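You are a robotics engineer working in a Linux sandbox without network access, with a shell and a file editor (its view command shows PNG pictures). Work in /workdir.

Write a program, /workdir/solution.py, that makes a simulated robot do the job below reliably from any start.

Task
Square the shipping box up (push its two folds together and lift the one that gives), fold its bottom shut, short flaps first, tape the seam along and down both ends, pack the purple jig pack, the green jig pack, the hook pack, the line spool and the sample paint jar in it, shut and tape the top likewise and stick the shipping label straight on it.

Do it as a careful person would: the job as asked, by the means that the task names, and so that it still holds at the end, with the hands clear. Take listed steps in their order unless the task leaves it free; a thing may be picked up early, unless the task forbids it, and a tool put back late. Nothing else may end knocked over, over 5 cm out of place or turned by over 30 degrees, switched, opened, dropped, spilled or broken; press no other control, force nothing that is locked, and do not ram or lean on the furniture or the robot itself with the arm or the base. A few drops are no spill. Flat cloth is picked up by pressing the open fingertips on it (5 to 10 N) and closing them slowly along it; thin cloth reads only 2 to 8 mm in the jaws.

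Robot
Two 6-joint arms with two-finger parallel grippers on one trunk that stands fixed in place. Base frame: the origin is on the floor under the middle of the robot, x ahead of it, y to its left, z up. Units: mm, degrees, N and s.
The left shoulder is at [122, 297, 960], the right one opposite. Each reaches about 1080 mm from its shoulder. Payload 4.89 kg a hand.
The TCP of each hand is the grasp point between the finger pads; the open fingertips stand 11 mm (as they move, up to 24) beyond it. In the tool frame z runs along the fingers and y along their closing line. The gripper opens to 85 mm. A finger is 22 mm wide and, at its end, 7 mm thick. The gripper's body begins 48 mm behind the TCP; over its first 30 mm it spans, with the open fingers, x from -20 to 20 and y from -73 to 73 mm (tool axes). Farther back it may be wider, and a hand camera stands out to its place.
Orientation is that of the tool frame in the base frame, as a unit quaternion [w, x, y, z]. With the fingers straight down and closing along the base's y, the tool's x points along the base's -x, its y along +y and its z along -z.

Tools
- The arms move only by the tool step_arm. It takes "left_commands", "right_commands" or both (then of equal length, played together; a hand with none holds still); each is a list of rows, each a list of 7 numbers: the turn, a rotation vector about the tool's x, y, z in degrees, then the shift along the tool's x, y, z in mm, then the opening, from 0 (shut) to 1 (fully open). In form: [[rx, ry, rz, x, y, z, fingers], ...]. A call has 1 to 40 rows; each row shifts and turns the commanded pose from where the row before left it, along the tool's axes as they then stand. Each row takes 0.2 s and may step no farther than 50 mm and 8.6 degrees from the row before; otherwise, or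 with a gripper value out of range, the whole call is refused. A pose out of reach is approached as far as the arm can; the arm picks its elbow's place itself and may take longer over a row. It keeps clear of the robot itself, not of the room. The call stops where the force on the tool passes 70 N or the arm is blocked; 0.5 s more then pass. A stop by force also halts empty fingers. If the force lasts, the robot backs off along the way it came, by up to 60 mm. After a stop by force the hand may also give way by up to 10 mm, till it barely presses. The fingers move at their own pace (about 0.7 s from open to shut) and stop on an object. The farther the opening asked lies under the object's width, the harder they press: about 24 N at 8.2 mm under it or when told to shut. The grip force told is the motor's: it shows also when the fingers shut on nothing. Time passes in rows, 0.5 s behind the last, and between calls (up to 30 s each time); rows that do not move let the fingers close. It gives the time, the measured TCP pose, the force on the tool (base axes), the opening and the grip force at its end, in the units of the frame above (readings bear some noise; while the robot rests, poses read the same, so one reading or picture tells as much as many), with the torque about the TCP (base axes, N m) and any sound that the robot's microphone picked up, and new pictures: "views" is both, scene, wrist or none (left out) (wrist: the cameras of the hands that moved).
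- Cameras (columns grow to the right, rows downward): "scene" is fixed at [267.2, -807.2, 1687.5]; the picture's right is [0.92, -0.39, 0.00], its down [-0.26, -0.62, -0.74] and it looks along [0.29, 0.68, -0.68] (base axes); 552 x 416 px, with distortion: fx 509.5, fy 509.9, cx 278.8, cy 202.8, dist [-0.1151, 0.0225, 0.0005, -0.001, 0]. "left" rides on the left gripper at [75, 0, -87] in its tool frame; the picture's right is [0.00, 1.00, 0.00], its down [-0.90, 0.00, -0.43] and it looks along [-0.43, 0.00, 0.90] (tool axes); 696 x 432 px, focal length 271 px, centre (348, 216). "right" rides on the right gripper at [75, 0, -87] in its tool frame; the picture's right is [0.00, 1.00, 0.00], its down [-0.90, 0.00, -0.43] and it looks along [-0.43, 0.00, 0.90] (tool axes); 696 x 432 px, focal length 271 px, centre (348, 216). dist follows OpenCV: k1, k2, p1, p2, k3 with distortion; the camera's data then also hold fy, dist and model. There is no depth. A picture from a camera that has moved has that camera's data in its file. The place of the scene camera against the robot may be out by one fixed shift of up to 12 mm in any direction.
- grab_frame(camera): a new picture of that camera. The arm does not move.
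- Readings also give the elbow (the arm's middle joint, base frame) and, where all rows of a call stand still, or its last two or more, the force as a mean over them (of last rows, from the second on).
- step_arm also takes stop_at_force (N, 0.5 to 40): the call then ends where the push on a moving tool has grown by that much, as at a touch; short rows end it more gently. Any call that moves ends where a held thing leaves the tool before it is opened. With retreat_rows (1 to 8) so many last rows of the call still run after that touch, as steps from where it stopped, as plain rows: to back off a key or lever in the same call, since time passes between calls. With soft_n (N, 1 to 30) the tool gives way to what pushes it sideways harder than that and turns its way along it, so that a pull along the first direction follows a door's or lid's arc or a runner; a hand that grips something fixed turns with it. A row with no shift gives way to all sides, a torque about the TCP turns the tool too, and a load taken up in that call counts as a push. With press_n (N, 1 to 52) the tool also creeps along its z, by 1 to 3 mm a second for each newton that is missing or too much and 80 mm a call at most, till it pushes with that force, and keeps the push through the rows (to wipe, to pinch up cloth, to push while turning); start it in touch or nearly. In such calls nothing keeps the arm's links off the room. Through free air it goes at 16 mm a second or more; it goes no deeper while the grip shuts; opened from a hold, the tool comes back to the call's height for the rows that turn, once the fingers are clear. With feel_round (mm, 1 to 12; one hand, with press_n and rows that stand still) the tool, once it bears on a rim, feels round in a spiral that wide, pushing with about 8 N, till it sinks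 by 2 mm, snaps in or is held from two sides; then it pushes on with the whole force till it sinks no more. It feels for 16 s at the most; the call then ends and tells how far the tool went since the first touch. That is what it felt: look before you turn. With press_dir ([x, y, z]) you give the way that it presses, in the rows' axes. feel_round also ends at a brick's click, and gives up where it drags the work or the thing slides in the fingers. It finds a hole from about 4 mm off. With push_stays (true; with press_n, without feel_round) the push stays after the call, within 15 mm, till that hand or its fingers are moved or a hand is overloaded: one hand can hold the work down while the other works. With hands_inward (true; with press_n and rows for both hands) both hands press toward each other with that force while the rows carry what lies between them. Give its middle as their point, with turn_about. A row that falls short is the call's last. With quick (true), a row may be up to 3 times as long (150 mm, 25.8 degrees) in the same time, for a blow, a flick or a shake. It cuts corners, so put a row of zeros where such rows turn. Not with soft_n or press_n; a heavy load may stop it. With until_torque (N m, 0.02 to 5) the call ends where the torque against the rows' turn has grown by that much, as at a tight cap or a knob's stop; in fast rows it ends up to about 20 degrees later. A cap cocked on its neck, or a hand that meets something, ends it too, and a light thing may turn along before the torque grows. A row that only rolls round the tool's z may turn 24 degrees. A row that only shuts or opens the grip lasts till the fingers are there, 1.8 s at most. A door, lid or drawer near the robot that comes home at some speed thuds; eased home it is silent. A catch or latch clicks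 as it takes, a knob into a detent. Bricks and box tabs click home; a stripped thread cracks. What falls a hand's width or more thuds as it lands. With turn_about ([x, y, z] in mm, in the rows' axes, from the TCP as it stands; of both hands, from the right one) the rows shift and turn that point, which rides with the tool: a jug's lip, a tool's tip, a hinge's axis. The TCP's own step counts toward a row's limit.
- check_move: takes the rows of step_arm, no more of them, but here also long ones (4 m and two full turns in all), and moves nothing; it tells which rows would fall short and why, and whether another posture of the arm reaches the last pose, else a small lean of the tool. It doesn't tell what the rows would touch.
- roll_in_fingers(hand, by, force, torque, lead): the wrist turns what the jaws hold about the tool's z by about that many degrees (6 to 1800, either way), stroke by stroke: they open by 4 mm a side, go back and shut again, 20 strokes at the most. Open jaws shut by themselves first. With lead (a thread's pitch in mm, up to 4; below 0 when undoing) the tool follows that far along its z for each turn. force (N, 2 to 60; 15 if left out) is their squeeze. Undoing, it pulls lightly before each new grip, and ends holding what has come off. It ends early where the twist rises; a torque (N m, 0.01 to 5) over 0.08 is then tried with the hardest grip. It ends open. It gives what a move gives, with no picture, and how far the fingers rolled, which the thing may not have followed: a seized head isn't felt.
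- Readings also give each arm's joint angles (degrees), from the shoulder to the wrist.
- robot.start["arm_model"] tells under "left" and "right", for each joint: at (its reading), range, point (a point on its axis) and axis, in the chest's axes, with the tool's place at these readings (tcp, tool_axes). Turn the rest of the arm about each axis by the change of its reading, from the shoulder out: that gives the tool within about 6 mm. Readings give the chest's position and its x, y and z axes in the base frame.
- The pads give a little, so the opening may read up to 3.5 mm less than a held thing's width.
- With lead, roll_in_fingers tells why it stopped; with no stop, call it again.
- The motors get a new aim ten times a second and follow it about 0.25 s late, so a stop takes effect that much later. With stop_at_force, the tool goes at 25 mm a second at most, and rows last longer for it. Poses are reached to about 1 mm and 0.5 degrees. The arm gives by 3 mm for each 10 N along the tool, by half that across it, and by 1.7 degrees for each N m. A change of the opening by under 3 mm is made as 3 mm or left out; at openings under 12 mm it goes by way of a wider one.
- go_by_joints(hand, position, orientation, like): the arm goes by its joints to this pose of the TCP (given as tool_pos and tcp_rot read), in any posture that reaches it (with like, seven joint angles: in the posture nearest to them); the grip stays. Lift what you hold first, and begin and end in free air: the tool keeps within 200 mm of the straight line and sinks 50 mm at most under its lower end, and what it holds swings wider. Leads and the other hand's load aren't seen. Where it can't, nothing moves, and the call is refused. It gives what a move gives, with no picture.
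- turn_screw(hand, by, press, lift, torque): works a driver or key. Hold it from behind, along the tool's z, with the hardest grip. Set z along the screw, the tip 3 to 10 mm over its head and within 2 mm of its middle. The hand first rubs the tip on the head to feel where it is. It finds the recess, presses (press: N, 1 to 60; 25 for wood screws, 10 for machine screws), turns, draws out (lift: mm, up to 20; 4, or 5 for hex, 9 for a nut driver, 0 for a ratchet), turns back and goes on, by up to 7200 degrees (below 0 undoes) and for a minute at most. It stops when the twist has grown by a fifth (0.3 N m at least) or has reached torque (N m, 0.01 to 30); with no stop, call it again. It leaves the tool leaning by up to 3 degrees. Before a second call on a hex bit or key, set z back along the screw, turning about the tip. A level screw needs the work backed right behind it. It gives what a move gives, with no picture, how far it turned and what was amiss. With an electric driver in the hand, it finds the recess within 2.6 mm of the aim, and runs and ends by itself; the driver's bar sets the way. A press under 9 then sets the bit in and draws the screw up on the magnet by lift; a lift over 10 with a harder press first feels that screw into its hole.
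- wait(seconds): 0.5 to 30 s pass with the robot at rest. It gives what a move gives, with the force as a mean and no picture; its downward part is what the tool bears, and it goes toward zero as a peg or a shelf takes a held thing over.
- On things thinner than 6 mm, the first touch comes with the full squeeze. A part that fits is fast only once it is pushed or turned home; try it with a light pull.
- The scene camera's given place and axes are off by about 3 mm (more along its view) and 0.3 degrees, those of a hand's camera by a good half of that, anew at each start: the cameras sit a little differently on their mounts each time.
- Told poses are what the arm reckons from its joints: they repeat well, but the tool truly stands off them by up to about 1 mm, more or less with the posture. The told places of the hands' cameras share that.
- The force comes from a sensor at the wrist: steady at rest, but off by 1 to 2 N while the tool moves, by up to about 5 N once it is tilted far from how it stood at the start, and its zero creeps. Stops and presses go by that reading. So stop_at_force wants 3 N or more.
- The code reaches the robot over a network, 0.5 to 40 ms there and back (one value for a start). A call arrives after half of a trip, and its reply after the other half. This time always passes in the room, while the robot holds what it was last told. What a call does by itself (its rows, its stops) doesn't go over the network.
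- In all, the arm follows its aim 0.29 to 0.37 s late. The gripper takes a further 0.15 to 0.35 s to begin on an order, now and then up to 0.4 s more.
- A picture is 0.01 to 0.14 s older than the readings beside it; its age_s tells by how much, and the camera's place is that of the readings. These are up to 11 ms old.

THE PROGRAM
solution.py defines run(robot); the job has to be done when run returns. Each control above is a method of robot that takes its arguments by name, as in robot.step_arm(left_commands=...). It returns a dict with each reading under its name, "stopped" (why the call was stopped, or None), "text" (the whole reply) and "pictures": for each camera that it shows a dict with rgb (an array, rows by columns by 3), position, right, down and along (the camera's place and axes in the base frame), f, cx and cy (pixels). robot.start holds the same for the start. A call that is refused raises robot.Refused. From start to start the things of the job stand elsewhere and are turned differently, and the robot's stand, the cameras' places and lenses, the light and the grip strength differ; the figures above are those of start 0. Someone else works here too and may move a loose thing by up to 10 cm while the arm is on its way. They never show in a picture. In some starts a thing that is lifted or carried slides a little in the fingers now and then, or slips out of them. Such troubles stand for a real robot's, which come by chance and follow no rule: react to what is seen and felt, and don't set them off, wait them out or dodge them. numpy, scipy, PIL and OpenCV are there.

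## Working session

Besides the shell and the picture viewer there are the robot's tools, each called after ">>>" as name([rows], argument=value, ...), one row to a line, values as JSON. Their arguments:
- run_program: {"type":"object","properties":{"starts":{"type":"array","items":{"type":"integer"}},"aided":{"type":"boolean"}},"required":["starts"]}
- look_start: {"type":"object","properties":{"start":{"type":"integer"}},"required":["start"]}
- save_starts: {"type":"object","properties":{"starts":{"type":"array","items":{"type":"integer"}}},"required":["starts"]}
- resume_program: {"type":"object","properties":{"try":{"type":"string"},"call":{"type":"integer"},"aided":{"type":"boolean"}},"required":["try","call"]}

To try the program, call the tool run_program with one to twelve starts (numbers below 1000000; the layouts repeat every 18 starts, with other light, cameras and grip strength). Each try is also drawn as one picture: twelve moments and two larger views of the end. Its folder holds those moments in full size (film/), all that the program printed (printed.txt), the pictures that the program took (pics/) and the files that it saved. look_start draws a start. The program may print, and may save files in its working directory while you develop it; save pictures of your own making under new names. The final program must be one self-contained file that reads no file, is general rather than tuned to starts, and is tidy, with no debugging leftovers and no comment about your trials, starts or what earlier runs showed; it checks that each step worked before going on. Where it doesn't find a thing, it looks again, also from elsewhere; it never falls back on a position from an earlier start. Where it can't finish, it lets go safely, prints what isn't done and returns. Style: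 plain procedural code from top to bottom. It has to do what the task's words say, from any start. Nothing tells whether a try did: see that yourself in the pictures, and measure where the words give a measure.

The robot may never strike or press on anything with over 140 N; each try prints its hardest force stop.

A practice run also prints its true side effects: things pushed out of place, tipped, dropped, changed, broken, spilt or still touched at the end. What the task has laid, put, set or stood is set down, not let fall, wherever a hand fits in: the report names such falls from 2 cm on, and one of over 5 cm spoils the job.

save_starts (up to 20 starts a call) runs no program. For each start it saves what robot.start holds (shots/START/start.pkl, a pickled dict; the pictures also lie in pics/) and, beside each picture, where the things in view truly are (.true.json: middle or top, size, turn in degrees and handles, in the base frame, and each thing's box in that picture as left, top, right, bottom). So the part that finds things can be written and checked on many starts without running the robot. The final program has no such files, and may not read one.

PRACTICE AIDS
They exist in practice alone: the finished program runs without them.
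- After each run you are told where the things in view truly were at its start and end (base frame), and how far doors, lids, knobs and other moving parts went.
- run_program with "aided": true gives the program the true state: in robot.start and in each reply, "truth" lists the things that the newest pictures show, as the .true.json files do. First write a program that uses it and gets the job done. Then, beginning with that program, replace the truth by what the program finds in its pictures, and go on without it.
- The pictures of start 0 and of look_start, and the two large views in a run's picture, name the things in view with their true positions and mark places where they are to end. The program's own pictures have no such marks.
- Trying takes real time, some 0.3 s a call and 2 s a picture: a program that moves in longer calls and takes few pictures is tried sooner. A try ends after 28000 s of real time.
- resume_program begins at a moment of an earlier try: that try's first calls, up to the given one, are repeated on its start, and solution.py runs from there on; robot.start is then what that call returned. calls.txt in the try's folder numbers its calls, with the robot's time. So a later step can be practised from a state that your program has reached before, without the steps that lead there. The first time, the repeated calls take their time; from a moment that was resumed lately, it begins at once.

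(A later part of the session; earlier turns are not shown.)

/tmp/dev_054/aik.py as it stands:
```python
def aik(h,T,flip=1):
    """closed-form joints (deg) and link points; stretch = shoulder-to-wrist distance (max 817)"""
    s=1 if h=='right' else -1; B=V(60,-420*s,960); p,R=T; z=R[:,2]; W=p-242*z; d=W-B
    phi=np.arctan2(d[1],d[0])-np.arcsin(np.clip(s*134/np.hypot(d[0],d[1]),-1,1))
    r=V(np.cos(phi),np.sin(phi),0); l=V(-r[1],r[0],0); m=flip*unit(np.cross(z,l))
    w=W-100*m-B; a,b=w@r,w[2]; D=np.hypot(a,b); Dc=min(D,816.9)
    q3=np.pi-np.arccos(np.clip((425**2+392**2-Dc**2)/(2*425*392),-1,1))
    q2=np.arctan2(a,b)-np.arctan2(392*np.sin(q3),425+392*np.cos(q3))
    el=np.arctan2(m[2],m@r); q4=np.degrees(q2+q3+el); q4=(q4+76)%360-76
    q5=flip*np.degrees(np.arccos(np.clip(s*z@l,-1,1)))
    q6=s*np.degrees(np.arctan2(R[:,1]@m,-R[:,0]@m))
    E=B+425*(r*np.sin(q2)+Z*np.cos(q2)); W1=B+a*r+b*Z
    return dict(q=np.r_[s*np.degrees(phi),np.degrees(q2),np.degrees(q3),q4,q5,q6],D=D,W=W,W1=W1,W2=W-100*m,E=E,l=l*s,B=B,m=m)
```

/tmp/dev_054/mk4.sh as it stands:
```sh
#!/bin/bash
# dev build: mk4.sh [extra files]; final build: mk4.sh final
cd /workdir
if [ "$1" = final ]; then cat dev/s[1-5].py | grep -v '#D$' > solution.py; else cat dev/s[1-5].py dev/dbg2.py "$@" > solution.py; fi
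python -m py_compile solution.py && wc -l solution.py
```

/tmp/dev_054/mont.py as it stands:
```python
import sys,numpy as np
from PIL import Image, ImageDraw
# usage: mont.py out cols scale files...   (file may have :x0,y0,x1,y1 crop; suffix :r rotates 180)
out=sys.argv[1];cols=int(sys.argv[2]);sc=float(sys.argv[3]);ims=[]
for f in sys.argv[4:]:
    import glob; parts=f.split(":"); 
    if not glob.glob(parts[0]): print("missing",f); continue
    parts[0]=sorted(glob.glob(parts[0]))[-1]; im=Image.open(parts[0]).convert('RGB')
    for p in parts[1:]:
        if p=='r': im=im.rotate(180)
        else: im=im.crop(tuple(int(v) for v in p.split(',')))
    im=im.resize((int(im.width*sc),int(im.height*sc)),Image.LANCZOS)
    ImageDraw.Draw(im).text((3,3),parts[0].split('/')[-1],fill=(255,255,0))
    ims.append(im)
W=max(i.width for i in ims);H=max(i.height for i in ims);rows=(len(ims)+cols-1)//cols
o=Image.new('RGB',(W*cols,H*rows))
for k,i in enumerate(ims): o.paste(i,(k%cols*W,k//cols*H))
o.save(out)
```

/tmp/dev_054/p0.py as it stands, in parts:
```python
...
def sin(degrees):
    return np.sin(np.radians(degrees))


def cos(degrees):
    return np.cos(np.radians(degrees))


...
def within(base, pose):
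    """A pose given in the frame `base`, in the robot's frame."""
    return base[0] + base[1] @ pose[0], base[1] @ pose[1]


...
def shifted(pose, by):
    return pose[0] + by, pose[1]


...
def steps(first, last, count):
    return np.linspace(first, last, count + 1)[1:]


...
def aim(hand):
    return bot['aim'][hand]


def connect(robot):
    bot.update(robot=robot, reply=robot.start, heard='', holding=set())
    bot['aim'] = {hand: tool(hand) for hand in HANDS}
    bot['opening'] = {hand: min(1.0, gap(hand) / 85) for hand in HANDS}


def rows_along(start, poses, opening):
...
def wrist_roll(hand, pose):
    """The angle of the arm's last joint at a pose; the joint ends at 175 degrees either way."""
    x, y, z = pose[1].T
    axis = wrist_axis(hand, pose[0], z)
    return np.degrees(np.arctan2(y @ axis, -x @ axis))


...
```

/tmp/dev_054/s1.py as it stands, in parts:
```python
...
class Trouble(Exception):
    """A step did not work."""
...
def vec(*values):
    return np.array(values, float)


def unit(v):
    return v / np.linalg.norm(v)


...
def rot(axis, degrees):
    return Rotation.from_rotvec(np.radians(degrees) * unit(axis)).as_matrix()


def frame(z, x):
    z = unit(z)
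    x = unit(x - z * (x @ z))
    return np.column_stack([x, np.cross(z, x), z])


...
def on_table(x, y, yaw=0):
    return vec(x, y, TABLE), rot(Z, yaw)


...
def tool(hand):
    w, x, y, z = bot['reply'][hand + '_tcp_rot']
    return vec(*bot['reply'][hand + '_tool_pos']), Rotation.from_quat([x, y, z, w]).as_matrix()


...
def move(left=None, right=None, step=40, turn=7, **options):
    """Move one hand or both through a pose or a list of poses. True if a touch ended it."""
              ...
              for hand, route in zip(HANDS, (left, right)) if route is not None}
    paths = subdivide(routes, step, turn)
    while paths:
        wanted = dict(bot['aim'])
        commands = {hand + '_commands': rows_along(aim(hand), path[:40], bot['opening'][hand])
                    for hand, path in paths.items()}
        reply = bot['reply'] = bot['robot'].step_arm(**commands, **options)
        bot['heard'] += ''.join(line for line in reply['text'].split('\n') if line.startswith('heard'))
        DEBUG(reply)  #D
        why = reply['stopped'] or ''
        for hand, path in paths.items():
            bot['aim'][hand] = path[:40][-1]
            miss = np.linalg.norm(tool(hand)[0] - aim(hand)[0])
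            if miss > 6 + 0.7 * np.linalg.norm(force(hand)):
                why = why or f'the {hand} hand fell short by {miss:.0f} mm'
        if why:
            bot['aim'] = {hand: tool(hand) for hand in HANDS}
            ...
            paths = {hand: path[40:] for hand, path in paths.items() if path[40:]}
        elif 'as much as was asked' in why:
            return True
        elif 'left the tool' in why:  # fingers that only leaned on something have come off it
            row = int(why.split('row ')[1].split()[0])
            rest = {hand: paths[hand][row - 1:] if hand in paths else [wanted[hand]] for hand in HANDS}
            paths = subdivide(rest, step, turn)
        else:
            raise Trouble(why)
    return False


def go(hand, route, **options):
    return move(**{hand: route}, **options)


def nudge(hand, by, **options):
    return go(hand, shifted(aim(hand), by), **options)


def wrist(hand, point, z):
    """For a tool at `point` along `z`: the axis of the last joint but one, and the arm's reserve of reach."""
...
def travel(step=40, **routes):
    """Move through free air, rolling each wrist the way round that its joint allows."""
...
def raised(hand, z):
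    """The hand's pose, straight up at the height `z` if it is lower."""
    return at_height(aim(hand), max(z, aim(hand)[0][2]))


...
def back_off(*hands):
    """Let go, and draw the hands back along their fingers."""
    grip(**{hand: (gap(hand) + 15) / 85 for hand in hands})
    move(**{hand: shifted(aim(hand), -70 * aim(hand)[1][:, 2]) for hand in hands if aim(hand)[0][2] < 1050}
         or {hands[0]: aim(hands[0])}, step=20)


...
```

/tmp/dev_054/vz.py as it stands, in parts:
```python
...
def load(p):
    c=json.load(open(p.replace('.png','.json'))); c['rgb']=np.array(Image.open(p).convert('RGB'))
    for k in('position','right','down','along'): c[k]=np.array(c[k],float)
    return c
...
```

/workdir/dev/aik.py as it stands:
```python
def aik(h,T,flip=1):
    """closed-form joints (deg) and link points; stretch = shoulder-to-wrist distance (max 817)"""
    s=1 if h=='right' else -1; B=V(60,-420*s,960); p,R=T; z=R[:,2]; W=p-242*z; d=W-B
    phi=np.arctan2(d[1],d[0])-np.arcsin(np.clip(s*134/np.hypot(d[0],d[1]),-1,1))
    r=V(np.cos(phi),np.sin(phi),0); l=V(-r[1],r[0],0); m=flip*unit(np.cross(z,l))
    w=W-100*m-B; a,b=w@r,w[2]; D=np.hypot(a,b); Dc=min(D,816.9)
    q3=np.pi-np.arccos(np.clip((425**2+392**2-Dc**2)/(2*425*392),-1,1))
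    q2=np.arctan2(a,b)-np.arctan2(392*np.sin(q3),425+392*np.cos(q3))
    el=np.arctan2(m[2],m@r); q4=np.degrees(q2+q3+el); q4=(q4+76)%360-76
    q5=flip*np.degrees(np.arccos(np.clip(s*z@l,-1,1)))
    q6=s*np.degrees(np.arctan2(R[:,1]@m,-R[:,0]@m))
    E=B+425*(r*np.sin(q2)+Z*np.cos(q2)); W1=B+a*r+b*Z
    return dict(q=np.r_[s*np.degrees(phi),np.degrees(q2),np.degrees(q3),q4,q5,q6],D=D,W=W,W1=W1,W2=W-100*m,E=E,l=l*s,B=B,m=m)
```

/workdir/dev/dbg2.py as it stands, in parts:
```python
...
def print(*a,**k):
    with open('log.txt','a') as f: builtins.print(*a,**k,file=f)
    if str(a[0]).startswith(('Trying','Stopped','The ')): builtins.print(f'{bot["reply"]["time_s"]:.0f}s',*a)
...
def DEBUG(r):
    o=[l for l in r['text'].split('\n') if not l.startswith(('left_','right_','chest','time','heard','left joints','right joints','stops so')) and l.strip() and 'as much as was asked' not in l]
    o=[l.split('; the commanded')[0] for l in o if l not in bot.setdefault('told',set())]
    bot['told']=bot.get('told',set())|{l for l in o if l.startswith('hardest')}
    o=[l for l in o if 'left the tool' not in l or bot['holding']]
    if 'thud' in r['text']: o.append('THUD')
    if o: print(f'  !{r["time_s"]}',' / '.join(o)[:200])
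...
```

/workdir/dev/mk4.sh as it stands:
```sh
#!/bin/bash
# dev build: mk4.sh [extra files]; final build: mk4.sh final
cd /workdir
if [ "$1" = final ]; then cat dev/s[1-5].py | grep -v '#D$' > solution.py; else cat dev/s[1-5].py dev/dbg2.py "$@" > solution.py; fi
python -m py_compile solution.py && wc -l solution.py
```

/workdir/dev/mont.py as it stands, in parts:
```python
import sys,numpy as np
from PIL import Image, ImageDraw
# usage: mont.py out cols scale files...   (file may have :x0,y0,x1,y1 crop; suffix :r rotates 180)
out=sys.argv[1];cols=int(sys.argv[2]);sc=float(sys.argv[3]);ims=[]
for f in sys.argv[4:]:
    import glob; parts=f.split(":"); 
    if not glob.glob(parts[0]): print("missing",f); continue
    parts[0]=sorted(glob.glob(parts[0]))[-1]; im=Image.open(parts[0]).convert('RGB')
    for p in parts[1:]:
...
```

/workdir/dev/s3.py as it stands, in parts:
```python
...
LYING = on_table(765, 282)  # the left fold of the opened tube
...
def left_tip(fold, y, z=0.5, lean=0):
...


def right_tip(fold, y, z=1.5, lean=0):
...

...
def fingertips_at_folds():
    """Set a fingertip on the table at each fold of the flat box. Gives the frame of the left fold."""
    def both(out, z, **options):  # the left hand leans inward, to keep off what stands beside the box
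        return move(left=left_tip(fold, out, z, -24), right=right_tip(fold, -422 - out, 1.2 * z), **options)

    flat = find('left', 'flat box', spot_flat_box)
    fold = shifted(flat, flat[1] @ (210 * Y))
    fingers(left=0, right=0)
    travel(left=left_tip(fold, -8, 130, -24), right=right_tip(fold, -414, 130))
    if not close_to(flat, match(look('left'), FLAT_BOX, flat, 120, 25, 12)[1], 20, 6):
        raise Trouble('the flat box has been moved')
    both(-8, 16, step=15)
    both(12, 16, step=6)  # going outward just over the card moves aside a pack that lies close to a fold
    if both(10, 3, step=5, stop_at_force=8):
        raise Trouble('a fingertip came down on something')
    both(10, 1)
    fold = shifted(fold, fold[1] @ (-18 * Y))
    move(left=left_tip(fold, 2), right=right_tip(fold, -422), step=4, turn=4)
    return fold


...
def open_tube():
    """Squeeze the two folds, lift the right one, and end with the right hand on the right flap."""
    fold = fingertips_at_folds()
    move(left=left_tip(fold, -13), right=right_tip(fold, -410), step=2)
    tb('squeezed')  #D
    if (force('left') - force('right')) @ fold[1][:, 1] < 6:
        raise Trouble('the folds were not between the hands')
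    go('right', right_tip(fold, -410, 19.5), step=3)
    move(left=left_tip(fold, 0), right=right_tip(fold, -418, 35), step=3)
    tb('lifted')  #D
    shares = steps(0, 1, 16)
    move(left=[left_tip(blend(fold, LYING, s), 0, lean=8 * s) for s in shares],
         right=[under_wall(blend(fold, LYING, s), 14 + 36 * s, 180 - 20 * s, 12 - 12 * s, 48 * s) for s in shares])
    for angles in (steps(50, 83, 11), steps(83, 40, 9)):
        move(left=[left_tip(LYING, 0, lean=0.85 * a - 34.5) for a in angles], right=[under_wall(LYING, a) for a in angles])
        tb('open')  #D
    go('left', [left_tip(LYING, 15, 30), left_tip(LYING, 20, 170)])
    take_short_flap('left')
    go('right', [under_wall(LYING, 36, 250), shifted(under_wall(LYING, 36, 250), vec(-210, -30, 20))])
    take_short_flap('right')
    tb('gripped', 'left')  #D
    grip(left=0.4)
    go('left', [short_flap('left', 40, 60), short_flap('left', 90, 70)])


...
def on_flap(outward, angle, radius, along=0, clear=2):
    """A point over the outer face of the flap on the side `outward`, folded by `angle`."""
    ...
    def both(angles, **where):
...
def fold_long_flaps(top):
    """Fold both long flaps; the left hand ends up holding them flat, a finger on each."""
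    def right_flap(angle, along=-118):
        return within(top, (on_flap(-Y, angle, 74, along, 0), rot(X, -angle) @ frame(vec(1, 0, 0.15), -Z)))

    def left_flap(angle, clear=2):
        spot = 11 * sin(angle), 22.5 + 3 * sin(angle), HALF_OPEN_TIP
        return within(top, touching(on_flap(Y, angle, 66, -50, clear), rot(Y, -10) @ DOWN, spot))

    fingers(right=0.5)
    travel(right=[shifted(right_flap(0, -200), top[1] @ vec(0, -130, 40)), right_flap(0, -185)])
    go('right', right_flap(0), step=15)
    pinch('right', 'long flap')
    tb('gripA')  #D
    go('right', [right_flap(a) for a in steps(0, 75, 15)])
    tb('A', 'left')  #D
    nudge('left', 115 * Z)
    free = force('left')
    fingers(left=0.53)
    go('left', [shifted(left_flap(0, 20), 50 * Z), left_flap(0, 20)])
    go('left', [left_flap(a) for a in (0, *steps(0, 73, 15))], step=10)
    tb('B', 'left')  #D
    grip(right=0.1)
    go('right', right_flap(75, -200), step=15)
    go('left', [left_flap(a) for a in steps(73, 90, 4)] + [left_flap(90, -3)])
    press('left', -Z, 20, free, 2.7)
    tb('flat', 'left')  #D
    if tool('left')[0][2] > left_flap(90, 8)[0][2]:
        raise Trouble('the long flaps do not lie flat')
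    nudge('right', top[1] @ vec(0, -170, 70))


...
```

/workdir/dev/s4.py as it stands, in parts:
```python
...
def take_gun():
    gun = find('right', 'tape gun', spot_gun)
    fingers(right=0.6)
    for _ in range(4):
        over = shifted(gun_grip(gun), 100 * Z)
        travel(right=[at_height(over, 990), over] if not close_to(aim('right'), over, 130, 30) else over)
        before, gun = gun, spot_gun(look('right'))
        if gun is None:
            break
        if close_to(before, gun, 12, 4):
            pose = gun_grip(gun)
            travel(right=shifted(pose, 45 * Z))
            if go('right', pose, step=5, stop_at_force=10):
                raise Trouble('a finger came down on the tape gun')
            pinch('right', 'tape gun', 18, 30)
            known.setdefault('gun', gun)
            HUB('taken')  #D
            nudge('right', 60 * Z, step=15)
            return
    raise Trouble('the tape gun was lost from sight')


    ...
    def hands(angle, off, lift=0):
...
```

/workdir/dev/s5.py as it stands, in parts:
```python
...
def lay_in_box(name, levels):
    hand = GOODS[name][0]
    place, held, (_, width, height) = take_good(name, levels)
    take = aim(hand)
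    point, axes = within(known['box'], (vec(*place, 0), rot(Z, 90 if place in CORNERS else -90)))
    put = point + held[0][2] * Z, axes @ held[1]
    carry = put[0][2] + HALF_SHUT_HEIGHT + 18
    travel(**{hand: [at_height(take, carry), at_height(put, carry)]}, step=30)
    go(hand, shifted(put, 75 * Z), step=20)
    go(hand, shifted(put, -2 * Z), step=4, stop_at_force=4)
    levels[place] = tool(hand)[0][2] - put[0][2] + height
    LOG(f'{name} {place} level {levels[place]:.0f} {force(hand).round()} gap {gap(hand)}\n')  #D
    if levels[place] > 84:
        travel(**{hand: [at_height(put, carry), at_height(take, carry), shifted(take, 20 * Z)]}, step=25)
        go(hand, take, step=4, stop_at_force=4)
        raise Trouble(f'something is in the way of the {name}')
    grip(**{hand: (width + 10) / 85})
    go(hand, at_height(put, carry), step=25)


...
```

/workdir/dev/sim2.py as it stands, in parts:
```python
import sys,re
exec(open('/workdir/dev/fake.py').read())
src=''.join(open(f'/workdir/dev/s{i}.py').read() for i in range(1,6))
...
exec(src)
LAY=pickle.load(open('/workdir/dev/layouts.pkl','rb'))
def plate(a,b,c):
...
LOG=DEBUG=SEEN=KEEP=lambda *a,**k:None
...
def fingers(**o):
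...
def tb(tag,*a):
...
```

```bash
cd /workdir; grep -n "gripA\|  !\|==\|^A \|^B \|flat t" runs/054_start0/printed.txt | cut -c1-250 | head -30; python - <<'E'
import re,sys
exec(open('dev/fake.py').read())
exec(open('dev/s1.py').read().replace('DEBUG(reply)','0'))
D=[]
for l in open('runs/059_start4/log.txt'):
    p=l.split(); pitch,roll,y,z=float(p[0]),float(p[1]),float(p[2]),float(p[3])
    m=re.search(r'row (\d+): (.*?); short by ([\d.]+)',l)
    if not m or roll: continue
    n,s=int(m[1]),float(m[3]); x=660-10*(n-12)+s
    R=rot(Z,-13)@rot(X,-roll)@frame(vec(1,0,pitch),-Z); T=(vec(x,y,z),R)
    k=aik('right',T); l_=unit(k['W2']-k['W1']); f=unit(k['W1']-k['E'])
    F=np.column_stack([f,l_,np.cross(f,l_)])
    print(p[:4],'W1 in tool',(R.T@(k['W1']-T[0])).round(),'f',(R.T@f).round(2),'l',(R.T@l_).round(2), 'cam in fore',(F.T@(T[0]+R@vec(78,0,-104)-k['W1'])).round())
E
```

```text
1:== 4 t=339.1 
20:== 5 t=507.1 
25:gripA t=532 l[-2,-2,4]o86 r[3,5,0]o4 
26:A t=536 l[-1,-3,4]o85 r[0,7,3]o4 fw[732, 35, 787] bB:90 th:88 fT:74 in[749, 125, 748]y169 lT:90 rB:90 rT:90
27:B t=545 l[-2,3,4]o46 r[2,-2,1]o4 fw[732, 29, 787] bB:90 bT:69 th:88 fB:90 fT:75 in[751, 119, 748]y168 lT:89 rB:90 rT:89
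28:10.2@0.0 14.8@3.6 17.7@5.6 flat t=552 l[-4,3,17]o48 r[2,1,0]o8 fw[732, 29, 787] bB:90 bT:90 th:88 fB:90 fT:90 in[751, 119, 748]y168 lT:90 rB:90 rT:90
29:== 6 t=555.1 
33:  !576.0 stopped in row 4 (right hand): the held thing left the tool
47:  !666.0 stopped in row 2 (left hand): the held thing left the tool
52:== 7 t=691.7 
59:10 10 10 10 10   !755.3 stopped in row 1 (right hand): the held thing left the tool
60:10   !759.8 stopped in row 1 (right hand): the held thing left the tool
61:11   !764.6 stopped in row 1 (right hand): the held thing left the tool
62:11   !768.5 stopped in row 1 (right hand): the held thing left the tool
['0.15', '0', '-50', '830'] W1 in tool [ 114.  -64. -138.] f [0.97 0.24 0.05] l [-0.12  0.62 -0.78] cam in fore [-17.  17.  77.]
['0.15', '0', '-50', '900'] W1 in tool [ 114.  -61. -136.] f [0.96 0.28 0.07] l [-0.12  0.6  -0.79] cam in fore [-15.  16.  75.]
['0.15', '0', '-50', '1000'] W1 in tool [ 114.  -54. -133.] f [0.93 0.36 0.11] l [-0.12  0.56 -0.82] cam in fore [-11.  12.  69.]
['0.15', '0', '50', '830'] W1 in tool [ 114.  -45. -128.] f [0.88 0.45 0.14] l [-0.13  0.51 -0.85] cam in fore [-8.  7. 61.]
['0.15', '0', '50', '900'] W1 in tool [ 114.  -42. -127.] f [0.86 0.48 0.15] l [-0.13  0.5  -0.86] cam in fore [-7.  6. 59.]
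['0.15', '0', '50', '1000'] W1 in tool [ 114.  -34. -124.] f [0.82 0.54 0.16] l [-0.13  0.46 -0.88] cam in fore [-7.  3. 53.]
['0.15', '0', '150', '830'] W1 in tool [ 112.  -15. -119.] f [0.73 0.66 0.16] l [-0.14  0.37 -0.92] cam in fore [-13.  -3.  38.]
['0.15', '0', '150', '900'] W1 in tool [ 112.  -12. -118.] f [0.72 0.68 0.15] l [-0.14  0.36 -0.92] cam in fore [-14.  -4.  36.]
['0.15', '0', '150', '1000'] W1 in tool [ 109.    4. -115.] f [0.67 0.73 0.12] l [-0.14  0.29 -0.95] cam in fore [-23.  -8.  23.]
['-0.3', '0', '-50', '830'] W1 in tool [  54. -110. -129.] f [0.94 0.09 0.33] l [ 0.25  0.47 -0.85] cam in fore [ 41.  37. 102.]
['-0.3', '0', '-50', '900'] W1 in tool [  46. -108. -123.] f [0.92 0.18 0.35] l [ 0.27  0.38 -0.89] cam in fore [55. 32. 95.]
['-0.3', '0', '-50', '1000'] W1 in tool [  43. -108. -122.] f [0.82 0.41 0.41] l [ 0.27  0.35 -0.9 ] cam in fore [80. 31. 76.]
['-0.3', '0', '50', '830'] W1 in tool [  44. -108. -122.] f [0.88 0.29 0.38] l [ 0.27  0.36 -0.89] cam in fore [68. 31. 87.]
['-0.3', '0', '50', '900'] W1 in tool [  43. -108. -122.] f [0.83 0.39 0.4 ] l [ 0.27  0.35 -0.9 ] cam in fore [78. 31. 78.]
['-0.3', '0', '50', '1000'] W1 in tool [  44. -108. -122.] f [0.71 0.55 0.43] l [ 0.27  0.35 -0.9 ] cam in fore [92. 31. 61.]
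['-0.3', '0', '150', '830'] W1 in tool [  43. -108. -122.] f [0.75 0.51 0.42] l [ 0.27  0.35 -0.9 ] cam in fore [89. 31. 66.]
['-0.3', '0', '150', '900'] W1 in tool [  44. -108. -122.] f [0.69 0.58 0.44] l [ 0.27  0.35 -0.9 ] cam in fore [94. 31. 57.]
['-0.3', '0', '150', '1000'] W1 in tool [  46. -108. -123.] f [0.55 0.69 0.46] l [ 0.27  0.37 -0.89] cam in fore [102.  32.  41.]
```

```bash
cd /workdir; cat > dev/e40.py <<'E'
import re
def dense(a,goal,n):
    path=[]; rolls=wrist_roll('right',a),wrist_roll('right',goal)
    for share in steps(0,1,n):
        point,zz=a[0]+share*(goal[0]-a[0]),unit((1-share)*a[1][:,2]+share*goal[1][:,2])
        axis,r_=wrist('right',point,zz)[0],rolls[0]+share*(rolls[1]-rolls[0])
        path.append((point,frame(zz,-cos(r_)*axis-sin(r_)*np.cross(zz,axis))))
    return path
def run(robot):
    connect(robot)
    for h in (95,184):
      for pitch in (0.15,0,-0.1,-0.2):
        o=[]
        for ang in (0,25,50,75):
            top=shifted(on_table(747,127,-13),h*Z)
            f=lambda angle,along=-118: within(top,(on_flap(-Y,angle,74,along,0),rot(X,-angle)@frame(vec(1,0,pitch),-Z)))
            a=aim('right')
            path=dense(a,shifted(f(0),vec(60,0,60)),10)+[shifted(f(k),60*X) for k in np.linspace(0,ang,6)]+[shifted(f(ang),(60-10*k)*X) for k in range(1,25)]
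            t=robot.check_move(right_commands=rows_along(a,path,0.5))['text']
            m=re.search(r'row (\d+): (.*?); short by ([\d.]+)',t)
            o.append(f'{ang}: '+(f'{10*(int(m[1])-16)-60-float(m[3]):.0f} r{m[1]} {m[2][-9:]}' if m else 'ok'))
        builtins.print(h,pitch,o)
E
dev/mk4.sh dev/e40.py
```

```text
1206 solution.py
```

>>> run_program(starts=[4], aided=true)

```text
start 4: the program ran to its end; ended at 0 s after 32 calls; force stops 0; side effects: none; picture: runs/060_start4/film.png
truly, at the start (base frame, mm): shipping box middle [824.0, 240.0, 742.0], turned -90.0 degrees; jig pack middle [725.0, 532.0, 754.0], turned 137.0 degrees; shipping box inside top [784.0, 240.0, 833.0], turned -90.0 degrees; jig pack middle [724.0, 402.0, 754.0], turned 179.0 degrees; hook pack middle [753.0, -90.0, 752.0], turned -1.0 degrees; line spool middle [705.0, -285.0, 752.0], turned -70.0 degrees; sample paint jar middle [864.0, 625.0, 767.0], turned 83.0 degrees; shipping label middle [840.0, 456.0, 815.0], turned -86.0 degrees; shipping box back bottom flap middle [733.0, 60.0, 752.0], turned to 0.0 degrees (shut 90.0, open 0.0); shipping box right bottom flap middle [737.0, 30.0, 745.0], turned to -0.0 degrees (shut 90.0, open 0.0); shipping box left bottom flap middle [737.0, 270.0, 749.0], turned to 0.0 degrees (shut 90.0, open 0.0)
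truly, at the end (base frame, mm): shipping box middle [824.0, 240.0, 742.0], turned -90.0 degrees; jig pack middle [725.0, 532.0, 754.0], turned 137.0 degrees; shipping box inside top [784.0, 240.0, 833.0], turned -90.0 degrees; jig pack middle [724.0, 402.0, 754.0], turned 179.0 degrees; hook pack middle [753.0, -90.0, 752.0], turned -1.0 degrees; line spool middle [705.0, -285.0, 752.0], turned -70.0 degrees; sample paint jar middle [864.0, 625.0, 767.0], turned 83.0 degrees; shipping label middle [840.0, 456.0, 815.0], turned -86.0 degrees; shipping box back bottom flap middle [733.0, 60.0, 752.0], turned to 0.0 degrees (shut 90.0, open 0.0); shipping box right bottom flap middle [737.0, 30.0, 745.0], turned to -0.0 degrees (shut 90.0, open 0.0); shipping box left bottom flap middle [737.0, 270.0, 749.0], turned to 0.0 degrees (shut 90.0, open 0.0)
truly, parts that move: shipping box back bottom flap turns from 90 (shut) to 0 (open) degrees: 0 at the start, 0 to 0 on the way, 0 at the end; shipping box right bottom flap turns from 90 (shut) to 0 (open) degrees: -0 at the start, -0 to -0 on the way, -0 at the end; shipping box left bottom flap turns from 90 (shut) to 0 (open) degrees: 0 at the start, 0 to 0 on the way, 0 at the end
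95 0.15 ["0: 18 r25 ot's body", "25: 149 r38 ot's body", '50: ok', '75: ok']
95 0 ["0: 24 r25 ot's body", "25: 175 r40 ot's body", '50: ok', "75: 126 r35 ot's body"]
95 -0.1 ["0: 61 r29 ot's body", "25: 143 r37 ot's body", "50: 173 r40 ot's body", "75: 76 r30 ot's body"]
95 -0.2 ["0: 109 r34 ot's body", '25: ok', '50: ok', "75: 54 r28 ot's body"]
184 0.15 ["0: 48 r28 ot's body", "25: 171 r40 ot's body", '50: ok', '75: ok']
184 0 ["0: 56 r28 ot's body", '25: ok', '50: ok', "75: 126 r35 ot's body"]
184 -0.1 ["0: 96 r32 ot's body", '25: ok', '50: ok', "75: 66 r29 ot's body"]
184 -0.2 ["0: 136 r36 ot's body", '25: ok', '50: ok', "75: 24 r25 ot's body"]
```

```bash
cd /workdir; python - <<'E'
import pickle,numpy as np
exec(open('dev/s1.py').read().replace('DEBUG(reply)','0'))
LAY=pickle.load(open('dev/layouts.pkl','rb'))
def rect(x,y,a,l,w): 
    g=np.array([(u*l/2,v*w/2,0) for u in np.linspace(-1,1,15) for v in np.linspace(-1,1,15)]); return g@rot(Z,a).T+vec(x,y,0)
for n in range(18):
    L=LAY[n]; x,y,a=L['flat']; f=on_table(x,y,a)
    o={}
    g=on_table(*L['gun']); gp=np.array([(u,-16+v,0) for u in np.linspace(-153,-45,12) for v in(-11,11)]+[(39+54*cos(t),9+54*sin(t),0) for t in range(0,360,20)])@g[1].T+g[0]
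    for k,P in dict(gun=gp,hook=rect(*L['hook'],70,42),spool=rect(*L['spool'],50,50),purple=rect(*L['purple'],95,50),green=rect(*L['green'],95,50),jar=rect(*L['jar'],44,44),feeder=rect(L['label'][0],L['label'][1],L['label'][2]+90,136,100)).items():
        Q=(P-f[0])@f[1]; Q=Q[np.abs(Q[:,0])<140]
        if len(Q):
            if Q[:,1].mean()<-210: d=-420-Q[:,1].max()
            else: d=Q[:,1].min()
            if d<70: o[k]=(round(d),round(Q[:,0].min()),round(Q[:,0].max()))
    print(n,np.round(L['flat']),o)
E
```

```text
0 [772. 403.   0.] {'hook': (19, -129, -57), 'green': (68, -122, -24)}
1 [824. 406.   1.] {'hook': (26, -139, -81), 'feeder': (38, 14, 134)}
2 [771. 352.   0.] {'hook': (-5, -89, -20), 'feeder': (43, -18, 137)}
3 [822. 405.   1.] {'gun': (66, -10, 135), 'hook': (-6, -140, -62), 'feeder': (28, -11, 138)}
4 [824. 357.   1.] {'hook': (4, -112, -41), 'green': (20, -140, -52), 'feeder': (45, -54, 88)}
5 [824. 360.   1.] {'hook': (13, -131, -81), 'feeder': (40, 29, 140)}
6 [774. 409.   1.] {'hook': (-4, -129, -58), 'feeder': (49, 78, 140)}
7 [823. 356.   1.] {'hook': (10, -132, -56), 'green': (65, -98, 4), 'feeder': (48, 23, 140)}
8 [775. 405.   1.] {'feeder': (51, 53, 140)}
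9 [772. 458.   1.] {'green': (8, -37, 68), 'feeder': (64, 69, 140)}
10 [824. 358.   1.] {'hook': (16, -78, -5), 'green': (30, -140, -44)}
11 [823. 360.   1.] {'hook': (49, -116, -63), 'feeder': (26, 6, 139)}
12 [829. 406.   1.] {'hook': (69, -140, -95), 'green': (30, -135, -67), 'feeder': (45, 36, 140)}
13 [828. 404.   1.] {'green': (33, -140, -55), 'feeder': (49, -25, 124)}
14 [835. 356.  -2.] {'hook': (53, -125, -44), 'green': (31, -91, 16)}
15 [776. 354.   1.] {'hook': (27, -139, -62), 'feeder': (47, 47, 139)}
16 [825. 354.   1.] {'hook': (-9, -105, -23), 'green': (50, -136, -29), 'feeder': (59, -20, 138)}
17 [822. 357.   1.] {'hook': (11, -140, -63), 'green': (51, -138, -40), 'feeder': (67, -9, 140)}
```

```bash
cd /workdir; python - <<'E'
import re
def sub(f,a,b):
    s=open(f).read(); assert s.count(a)==1,(f,a,s.count(a)); open(f,'w').write(s.replace(a,b))
sub('dev/s3.py',"""    fold = shifted(fold, fold[1] @ (-18 * Y))
    move(left=left_tip(fold, 2), right=right_tip(fold, -422), step=4, turn=4)
    return fold
""","""    fold = shifted(fold, fold[1] @ (np.clip(LYING[0][1] + 40 - fold[0][1], -32, 0) * Y))
    both(1, 1, step=4)  # this slides the box aside, which makes room for the left hand to stand upright
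    tb('slid')  #D
    move(left=left_tip(fold, 7), right=right_tip(fold, -424), turn=4)
    tb('seated')  #D
    return fold
""")
sub('dev/s3.py',"""@ fold[1][:, 1] < 6:
        raise Trouble('the folds were not between the hands')""","""@ fold[1][:, 1] < 30:
        raise Trouble('the folds were not firmly between the hands')""")
sub('dev/s3.py',"frame(vec(1, 0, 0.15), -Z)))","frame(vec(1, 0, -0.08), -Z)))")
sub('dev/s3.py',"""    fingers(right=0.5)
    travel(right=[shifted(right_flap(0, -200), top[1] @ vec(0, -130, 40)), right_flap(0, -185)])
    go('right', right_flap(0), step=15)
""","""    fingers(right=0.6)
    over = shifted(right_flap(0), 60 * Z)
    travel(right=[raised('right', over[0][2]), over])
    go('right', right_flap(0), step=15)
""")
sub('dev/s3.py',"go('right', right_flap(75, -200), step=15)","go('right', right_flap(75, -160), step=15)")
sub('dev/s3.py',"""    nudge('right', top[1] @ vec(0, -170, 70))""","""    nudge('right', top[1] @ vec(0, -200, 70))""")
sub('dev/s1.py',"""    move(**{hand: shifted(aim(hand), -70 * aim(hand)[1][:, 2]) for hand in hands if aim(hand)[0][2] < 1050}
         or {hands[0]: aim(hands[0])}, step=20)
""","""    for hand in hands:
        try:
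            nudge(hand, -np.clip(1080 - aim(hand)[0][2], 0, 70) * aim(hand)[1][:, 2], step=20)
        except Trouble:
            nudge(hand, 50 * Z, step=20)
""")
sub('dev/s1.py','"""Let go, and draw the hands back along their fingers."""','"""Let go, and draw the hands back along their fingers, or else upward."""')
sub('dev/s1.py',"            raise Trouble(why)\n","            raise Trouble(why.split('): ', 1)[-1].split(';')[0])\n")
sub('dev/s5.py',"""    go(hand, shifted(put, -2 * Z), step=4, stop_at_force=4)
""","""    if go(hand, shifted(put, -2 * Z), step=4, stop_at_force=4):
        LOG(f'first {tool(hand)[0][2] - put[0][2] + height:.0f}')  #D
        go(hand, shifted(put, -2 * Z), step=3, stop_at_force=6)  # on past a mere graze
""")
sub('dev/sim2.py',"fold[1][:, 1] < 6","fold[1][:, 1] < 30")
E
time python dev/sim2.py 3 11 2 4 2>&1 | cut -c1-170; ls runs/058_start4/*.jpg runs/058_start14/*tape*.jpg runs/055_start*/*_tape.jpg
```

```text
The box is packed, taped and labelled.
3 [0, 81, 142, 232, 268, 419, 459, 549] 628 261
The box is packed, taped and labelled.
11 [0, 81, 143, 232, 268, 428, 467, 557] 636 262
The box is packed, taped and labelled.
2 [0, 81, 142, 232, 267, 420, 459, 549] 628 261
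The box is packed, taped and labelled.
4 [0, 82, 144, 233, 269, 416, 456, 546] 624 261
0:fingertips_at_folds:move(left=left_tip(fold, 7), right=right_tip(fold,
      obl {3: 1}
0:open_tube:move(left=left_tip(fold, -13), right=right_tip(fol
      obl {3: 3}
0:open_tube:move(left=left_tip(fold, 0), right=right_tip(fold,
      obl {3: 7}
0:open_tube:go('right', [under_wall(LYING, 36, 250), shifted(u
      obr {3: 6, 11: 6, 2: 6, 4: 6}
0:stand_tube_up:move(**{hand: shifted(aim(hand), 75 * Z) for hand 
      DL {3: 1, 11: 1, 2: 1, 4: 1}
1:fold_long_flaps:go('right', [right_flap(a) for a in steps(0, 75, 1
      selfr {3: -19, 11: -19, 2: -19, 4: -19}
1:fold_long_flaps:go('right', right_flap(75, -160), step=15)
      selfr {3: -18, 11: -18, 2: -18, 4: -18}
1:fold_long_flaps:go('left', [left_flap(a) for a in steps(73, 90, 4)
      selfr {3: -18, 11: -18, 2: -18, 4: -18}
1:fold_long_flaps:press('left', -Z, 20, free, 2.7)
      selfr {3: -18, 11: -18, 2: -18, 4: -18}
1:fold_long_flaps:nudge('right', top[1] @ vec(0, -200, 70))
      selfr {3: -19, 11: -19, 2: -19, 4: -19}
2:roll_tape:go('right', roller(-end - 45, 4 - tail, 55), step=
      obr {3: -4, 11: -4, 2: -4, 4: -4}
4:take_good:travel(**{hand: [raised(hand, 970), at_height(over
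      obr {3: 8}
5:fold_short_flaps:move(left=[on_far_flap(top, min(a, 25 + a / 2)) fo
      obr {3: 7, 11: 7, 2: 7, 4: 7}
5:fold_short_flaps:go('left', [on_far_flap(top, a) for a in steps(71,
      obr {3: 7, 11: 7, 2: 7, 4: 7}
5:fold_long_flaps:travel(right=[raised('right', over[0][2]), over])
      aa {3: 49, 11: 49, 2: 49, 4: 49}
5:fold_long_flaps:go('right', [right_flap(a) for a in steps(0, 75, 1
      selfr {3: -20, 11: -20, 2: -20, 4: -20}
5:fold_long_flaps:go('right', right_flap(75, -160), step=15)
      selfr {3: -22, 11: -22, 2: -22, 4: -22}
5:fold_long_flaps:go('left', [left_flap(a) for a in steps(73, 90, 4)
      selfr {3: -22, 11: -22, 2: -22, 4: -22}
5:fold_long_flaps:press('left', -Z, 20, free, 2.7)
      selfr {3: -22, 11: -22, 2: -22, 4: -22}
5:fold_long_flaps:nudge('right', top[1] @ vec(0, -200, 70))
      selfr {3: -23, 11: -23, 2: -23, 4: -23}
6:roll_tape:go('right', roller(-end - 45, 4 - tail, 55), step=
      obr {3: -4, 11: -4, 2: -4, 4: -4}
7:stick_label:travel(right=[shifted(hold(60), vec(0, -120, 60)),
      obr {3: 5, 11: 5, 2: 5, 4: 5}
4:take_good:if go(hand, take, step=5, stop_at_force=6) and too
      obl {11: -4}
4:pinch:
      obl {11: 1}
4:lay_in_box:travel(**{hand: [at_height(take, carry), at_height
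      DR {11: 1, 2: 1, 4: 1}
4:lay_in_box:go(hand, at_height(put, carry), step=25)
      DR {11: 1, 2: 1, 4: 1}
4:in_box:travel(**{hand: [raised(hand, over[0][2]), over]})
      DR {11: 0, 2: 0, 4: 0}
runs/055_start11/seen_09_tape.jpg
runs/055_start9/seen_09_tape.jpg
runs/058_start14/seen_09_tape.jpg
runs/058_start14/seen_10_tape.jpg
runs/058_start4/seen_01_ngbox.jpg
runs/058_start4/seen_02_ngbox.jpg
runs/058_start4/seen_03_inside.jpg
runs/058_start4/seen_04_inside.jpg
runs/058_start4/seen_05_pegun.jpg
runs/058_start4/seen_06_pegun.jpg
runs/058_start4/seen_07_inside.jpg
runs/058_start4/seen_08_pegun.jpg
runs/058_start4/seen_09_inside.jpg
runs/058_start4/seen_10_tape.jpg
runs/058_start4/seen_11_tape.jpg
runs/058_start4/seen_12_inside.jpg
runs/058_start4/seen_13_label.jpg
runs/058_start4/seen_14_gpack.jpg
runs/058_start4/seen_15_gpack.jpg
runs/058_start4/seen_16_gpack.jpg
runs/058_start4/seen_17_gpack.jpg
runs/058_start4/seen_18_kpack.jpg
runs/058_start4/seen_19_kpack.jpg
runs/058_start4/seen_20_spool.jpg
runs/058_start4/seen_21_spool.jpg
runs/058_start4/seen_22_ntjar.jpg
runs/058_start4/seen_23_ntjar.jpg
runs/058_start4/seen_24_inside.jpg
real	0m24.752s
user	0m24.845s
sys	0m0.064s
```

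```bash
cd /workdir; dev/mk4.sh; python dev/mont.py /tmp/m.png 2 0.9 runs/058_start4/seen_10_tape.jpg runs/058_start4/seen_11_tape.jpg runs/058_start14/seen_09_tape.jpg runs/058_start14/seen_10_tape.jpg; ls /tmp/m.png
```

```text
1193 solution.py
/tmp/m.png
```

>>> run_program(starts=[3,11], aided=true)

```text
start 3: the program ran to its end; ended at 524 s after 249 calls; force stops 0; side effects: none; picture: runs/061_start3/film.png
truly, at the start (base frame, mm): shipping box middle [824.0, 290.0, 742.0], turned -90.0 degrees; jig pack middle [753.0, 537.0, 754.0], turned 134.0 degrees; shipping box inside top [784.0, 290.0, 833.0], turned -90.0 degrees; jig pack middle [722.0, 674.0, 754.0], turned 66.0 degrees; hook pack middle [727.0, -44.0, 752.0], turned 156.0 degrees; line spool middle [822.0, -275.0, 752.0], turned 91.0 degrees; sample paint jar middle [852.0, 694.0, 767.0], turned 85.0 degrees; shipping label middle [890.0, 503.0, 815.0], turned -71.0 degrees; shipping box left bottom flap middle [736.0, 320.0, 749.0], turned to 0.0 degrees (shut 90.0, open 0.0); shipping box front bottom flap middle [733.0, 290.0, 742.0], turned to 0.0 degrees (shut 90.0, open 0.0); label feeder middle [907.0, 509.0, 777.0], turned -71.0 degrees; shipping box left wall middle [824.0, 320.0, 749.0], turned to 2.0 degrees (shut 90.0, open 0.0); shipping box back bottom flap middle [733.0, 110.0, 752.0], turned to 0.0 degrees (shut 90.0, open 0.0)
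truly, at the end (base frame, mm): shipping box middle [733.0, 37.0, 787.0], turned 169.0 degrees; jig pack middle [770.0, 93.0, 761.0], turned 78.0 degrees; shipping box inside top [750.0, 127.0, 748.0], turned 169.0 degrees; jig pack middle [704.0, 105.0, 761.0], turned -101.0 degrees; hook pack middle [766.0, 106.0, 786.0], turned 79.0 degrees; line spool middle [708.0, 116.0, 787.0], turned -18.0 degrees; sample paint jar middle [780.0, 176.0, 774.0], turned 143.0 degrees; shipping label middle [890.0, 503.0, 815.0], turned -71.0 degrees; shipping box back top flap middle [761.0, 218.0, 879.0], turned to 0.2 degrees (shut 90.0, open 0.0); shipping box left top flap middle [831.0, 111.0, 858.0], turned to 50.6 degrees (shut 90.0, open 0.0); shipping box right top flap middle [662.0, 145.0, 858.0], turned to 50.9 degrees (shut 90.0, open 0.0); shipping box front top flap middle [733.0, 37.0, 879.0], turned to 0.6 degrees (shut 90.0, open 0.0); shipping box back wall middle [761.0, 219.0, 787.0], turned to 92.1 degrees (shut 90.0, open 0.0); shipping box back bottom flap middle [752.0, 174.0, 742.0], turned to 90.1 degrees (shut 90.0, open 0.0); shipping box left wall middle [866.0, 105.0, 787.0], turned to 87.9 degrees (shut 90.0, open 0.0); shipping box right wall middle [627.0, 151.0, 787.0], turned to 87.9 degrees (shut 90.0, open 0.0)
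truly, parts that move: shipping box left bottom flap turns from 90 (shut) to 0 (open) degrees: 0 at the start, -0.2 to 134.9 on the way, 89.8 at the end; shipping box front bottom flap turns from 90 (shut) to 0 (open) degrees: 0 at the start, -1.5 to 90.3 on the way, 90.1 at the end; shipping box left wall turns from 90 (shut) to 0 (open) degrees: 2 at the start, 2 to 133.5 on the way, 87.9 at the end; shipping box back bottom flap turns from 90 (shut) to 0 (open) degrees: 0 at the start, 0 to 90.3 on the way, 90.1 at the end; shipping box left top flap turns from 90 (shut) to 0 (open) degrees: 0 at the start, 0 to 90.2 on the way, 50.6 at the end; shipping box front top flap turns from 90 (shut) to 0 (open) degrees: 0 at the start, 0 to 1 on the way, 0.6 at the end; shipping box back wall turns from 90 (shut) to 0 (open) degrees: 178 at the start, 46.5 to 178 on the way, 92.1 at the end; shipping box back top flap turns from 90 (shut) to 0 (open) degrees: 0 at the start, -0.8 to 1.5 on the way, 0.2 at the end
520s Stopped, as the right hand fell short by 106 mm. Not done: shutting the top, taping the top, labelling.
524s The hands could not be drawn back, as the right hand fell short by 48 mm.

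start 11: the program ran to its end; ended at 471 s after 226 calls; force stops 0; side effects: none; picture: runs/061_start11/film.png
truly, at the start (base frame, mm): shipping box middle [824.0, 240.0, 742.0], turned -90.0 degrees; jig pack middle [789.0, 484.0, 754.0], turned 53.0 degrees; shipping box inside top [784.0, 240.0, 833.0], turned -90.0 degrees; jig pack middle [766.0, 649.0, 754.0], turned 62.0 degrees; hook pack middle [742.0, -149.0, 752.0], turned 101.0 degrees; line spool middle [739.0, -242.0, 752.0], turned 79.0 degrees; sample paint jar middle [690.0, 465.0, 767.0], turned 63.0 degrees; shipping label middle [905.0, 451.0, 815.0], turned -102.0 degrees; shipping box left bottom flap middle [737.0, 270.0, 749.0], turned to 0.0 degrees (shut 90.0, open 0.0); shipping box front bottom flap middle [733.0, 240.0, 742.0], turned to 0.0 degrees (shut 90.0, open 0.0); shipping box left wall middle [824.0, 270.0, 749.0], turned to 2.0 degrees (shut 90.0, open 0.0); label feeder middle [923.0, 448.0, 777.0], turned -102.0 degrees; shipping box back bottom flap middle [733.0, 60.0, 752.0], turned to 0.0 degrees (shut 90.0, open 0.0)
truly, at the end (base frame, mm): shipping box middle [732.0, 37.0, 787.0], turned 169.0 degrees; jig pack middle [789.0, 484.0, 754.0], turned 53.0 degrees; jig pack middle [766.0, 649.0, 754.0], turned 62.0 degrees; hook pack middle [742.0, -149.0, 752.0], turned 101.0 degrees; line spool middle [739.0, -242.0, 752.0], turned 79.0 degrees; sample paint jar middle [690.0, 465.0, 767.0], turned 63.0 degrees; shipping label middle [905.0, 451.0, 815.0], turned -102.0 degrees; shipping box front top flap middle [733.0, 37.0, 879.0], turned to 0.4 degrees (shut 90.0, open 0.0); shipping box back top flap middle [761.0, 218.0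, 879.0], turned to 0.7 degrees (shut 90.0, open 0.0); shipping box right top flap middle [627.0, 150.0, 875.0], turned to 0.0 degrees (shut 90.0, open 0.0); shipping box back wall middle [761.0, 218.0, 787.0], turned to 92.1 degrees (shut 90.0, open 0.0); label feeder middle [923.0, 448.0, 777.0], turned -102.0 degrees
truly, parts that move: shipping box left bottom flap turns from 90 (shut) to 0 (open) degrees: 0 at the start, -0.1 to 137.1 on the way, 90 at the end; shipping box front bottom flap turns from 90 (shut) to 0 (open) degrees: 0 at the start, -1.4 to 90.3 on the way, 90.2 at the end; shipping box left wall turns from 90 (shut) to 0 (open) degrees: 2 at the start, 2 to 133 on the way, 87.9 at the end; shipping box back bottom flap turns from 90 (shut) to 0 (open) degrees: 0 at the start, -0.1 to 90.3 on the way, 90.2 at the end; shipping box right bottom flap turns from 90 (shut) to 0 (open) degrees: -0 at the start, -0.7 to 133.4 on the way, 90 at the end; shipping box left top flap turns from 90 (shut) to 0 (open) degrees: 0 at the start, 0 to 0 on the way, 0 at the end; shipping box front top flap turns from 90 (shut) to 0 (open) degrees: 0 at the start, 0 to 0.9 on the way, 0.4 at the end; shipping box right wall turns from 90 (shut) to 0 (open) degrees: 2 at the start, 2 to 133 on the way, 87.9 at the end
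342s Trying again, as a finger came down on the purple jig pack.
369s Trying again, as a finger came down on the purple jig pack.
396s Trying again, as a finger came down on the purple jig pack.
422s Trying again, as a finger came down on the purple jig pack.
449s Trying again, as a finger came down on the purple jig pack.
468s Stopped, as the purple jig pack could not be put in the box. Not done: packing, shutting the top, taping the top, labelling.
```

```bash
cd /workdir; head -12 runs/061_start3/log.txt | cut -c1-200; grep -n "  !\|tape shares\|level" runs/061_start3/log.txt | cut -c1-260; tail -12 runs/061_start3/log.txt | cut -c1-260; echo; head -8 runs/061_start11/log.txt | cut -c1-200;  grep -n "tape shares" runs/061_start11/log.txt; sed -n '/== 4/,$p' runs/061_start11/log.txt | head -12 | cut -c1-200; grep -n "33[0-9]\.\|34[0-5]\." runs/061_start11/calls.txt | tr '\n' ' '
```

```text
== 0 t=0.0 
[ipping box 0.51 [821. 284.] 0 err [-3. -6.] 0.3]
slid t=15 l[0,1,4]o0 r[0,-1,0]o0 
seated t=17 l[0,-1,0]o0 r[0,0,0]o0 
squeezed t=20 l[-2,31,4]o0 r[1,-32,2]o0 
lifted t=24 l[0,4,4]o0 r[1,-5,0]o0 
open t=30 l[-1,3,0]o0 r[1,-1,-3]o0 
open t=33 l[-1,2,4]o0 r[0,0,-4]o0 
gripped t=52 l[2,0,0]o4 r[1,0,-2]o4 fw[765, 164, 742] th:40 in[726, 164, 834]y-90
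both t=81 l[1,2,0]o4 r[1,0,-1]o4 
down t=87 l[0,-3,2]o4 r[-1,0,1]o4 
stands t=90 l[1,-2,0]o34 r[0,0,-1]o34 fw[668, 171, 876] th:89 in[760, 172, 916]y-90
33:  !210.4 stopped in row 2 (left hand): the held thing left the tool
39:  !250.0 stopped in row 2 (left hand): the held thing left the tool
43:tape shares [0.5, 1.0, 0.6]
55:first 36 purple jig pack (33, -18) level 36 [ 0. -0.  0.] gap 49.1
58:first 37 green jig pack (-33, -18) level 36 [ 0. -0.  0.] gap 49.1
61:first 60 hook pack (33, -18) level 60 [ 0. -1.  0.] gap 41.2
64:first 58 line spool (-33, -18) level 58 [-1. -2.  1.] gap 53.6
67:first 63 sample paint jar (33, 52) level 63 [ 1. -3.  1.] gap 47.5
74:  !519.9 right hand out of reach, approached as far as the arm can: row 2 (row 2: the arm would meet the other arm; short by 9.0 mm and 0.0 degrees)
77:  !523.5 right hand out of reach, approached as far as the arm can: row 2 (row 2: the arm would meet the other arm; short by 8.0 mm and 0.0 degrees)
78:  !524.3 right hand out of reach, approached as far as the arm can: row 1 (row 1: the arm would meet the other arm; short by 16.0 mm and 0.0 degrees)
packed t=501 l[0,0,-1]o85 r[-1,0,-1]o85 fw[732, 36, 787] th:88 fB:90 in[750, 126, 748]y169
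== 5 t=500.9 
[box inside 0.65 [744. 128.] -11 err [-6.  2.] -0.1]
pre t=511 l[0,0,0]o85 r[-1,0,-2]o0 
mid t=516 l[2,-1,2]o85 r[1,1,5]o0 fw[733, 37, 787] bB:90 th:88 in[750, 127, 748]y169 lT:69 rB:90 rT:85
short t=517 l[2,-1,5]o86 r[1,0,0]o0 fw[733, 37, 787] bB:90 th:88 in[750, 127, 748]y169 lT:90 rB:90 rT:90
  !519.9 right hand out of reach, approached as far as the arm can: row 2 (row 2: the arm would meet the other arm; short by 9.0 mm and 0.0 degrees)
Stopped, as the right hand fell short by 106 mm. Not done: shutting the top, taping the top, labelling.
stopped t=520 l[0,0,3]o86 r[2,1,-2]o51 fw[733, 37, 787] bB:90 th:88 fB:90 in[750, 127, 748]y169 lT:90 rB:90 rT:90
  !523.5 right hand out of reach, approached as far as the arm can: row 2 (row 2: the arm would meet the other arm; short by 8.0 mm and 0.0 degrees)
  !524.3 right hand out of reach, approached as far as the arm can: row 1 (row 1: the arm would meet the other arm; short by 16.0 mm and 0.0 degrees)
The hands could not be drawn back, as the right hand fell short by 48 mm.

== 0 t=0.0 
[ipping box 0.55 [824. 242.] 0 err [-0.  2.] 0.4]
slid t=16 l[2,6,7]o0 r[0,-2,0]o0 
seated t=17 l[1,-2,4]o0 r[0,-1,1]o0 
squeezed t=20 l[-1,31,6]o0 r[0,-31,2]o0 
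lifted t=24 l[0,2,6]o0 r[0,-4,0]o0 
open t=31 l[0,1,2]o0 r[3,0,1]o0 
open t=34 l[1,2,5]o0 r[2,1,0]o0 
43:tape shares [0.5, 1.0, 0.9]
== 4 t=325.7 
[box inside 0.64 [747. 128.] -11 err [-3.  1.] -0.2]
[ping label 0.85 [906. 453.] -12 err [1. 2.] -0.2]
0.67 0.49 0.33 [e jig pack 0.67 [791. 485.] 53 err [2. 1.] -0.3]
0.75 0.33 [e jig pack 0.75 [790. 486.] -127 err [1. 2.] -0.4]
Trying again, as a finger came down on the purple jig pack.
[box inside 0.63 [747. 129.] -11 err [-3.  2.] 0.4]
0.66 0.49 0.31 [e jig pack 0.66 [791. 485.] 52 err [2. 1.] -1.1]
0.76 [e jig pack 0.76 [790. 486.] -127 err [1. 2.] -0.4]
Trying again, as a finger came down on the purple jig pack.
[box inside 0.65 [747. 128.] -11 err [-3.  1.] 0.1]
0.67 0.48 [e jig pack 0.67 [791. 486.] -128 err [2. 2.] -1.1]
148:148 330.8 s step_arm 149:149 330.8 s grab_frame 150:150 333.1 s step_arm 151:151 333.1 s grab_frame 152:152 334.4 s step_arm 153:153 335.4 s step_arm 154:154 335.4 s grab_frame 155:155 339.0 s step_arm 156:156 339.1 s grab_frame 157:157 340.6 s step_arm 158:158 342.3 s step_arm 159:159 343.6 s step_arm 160:160 345.0 s step_arm 
```

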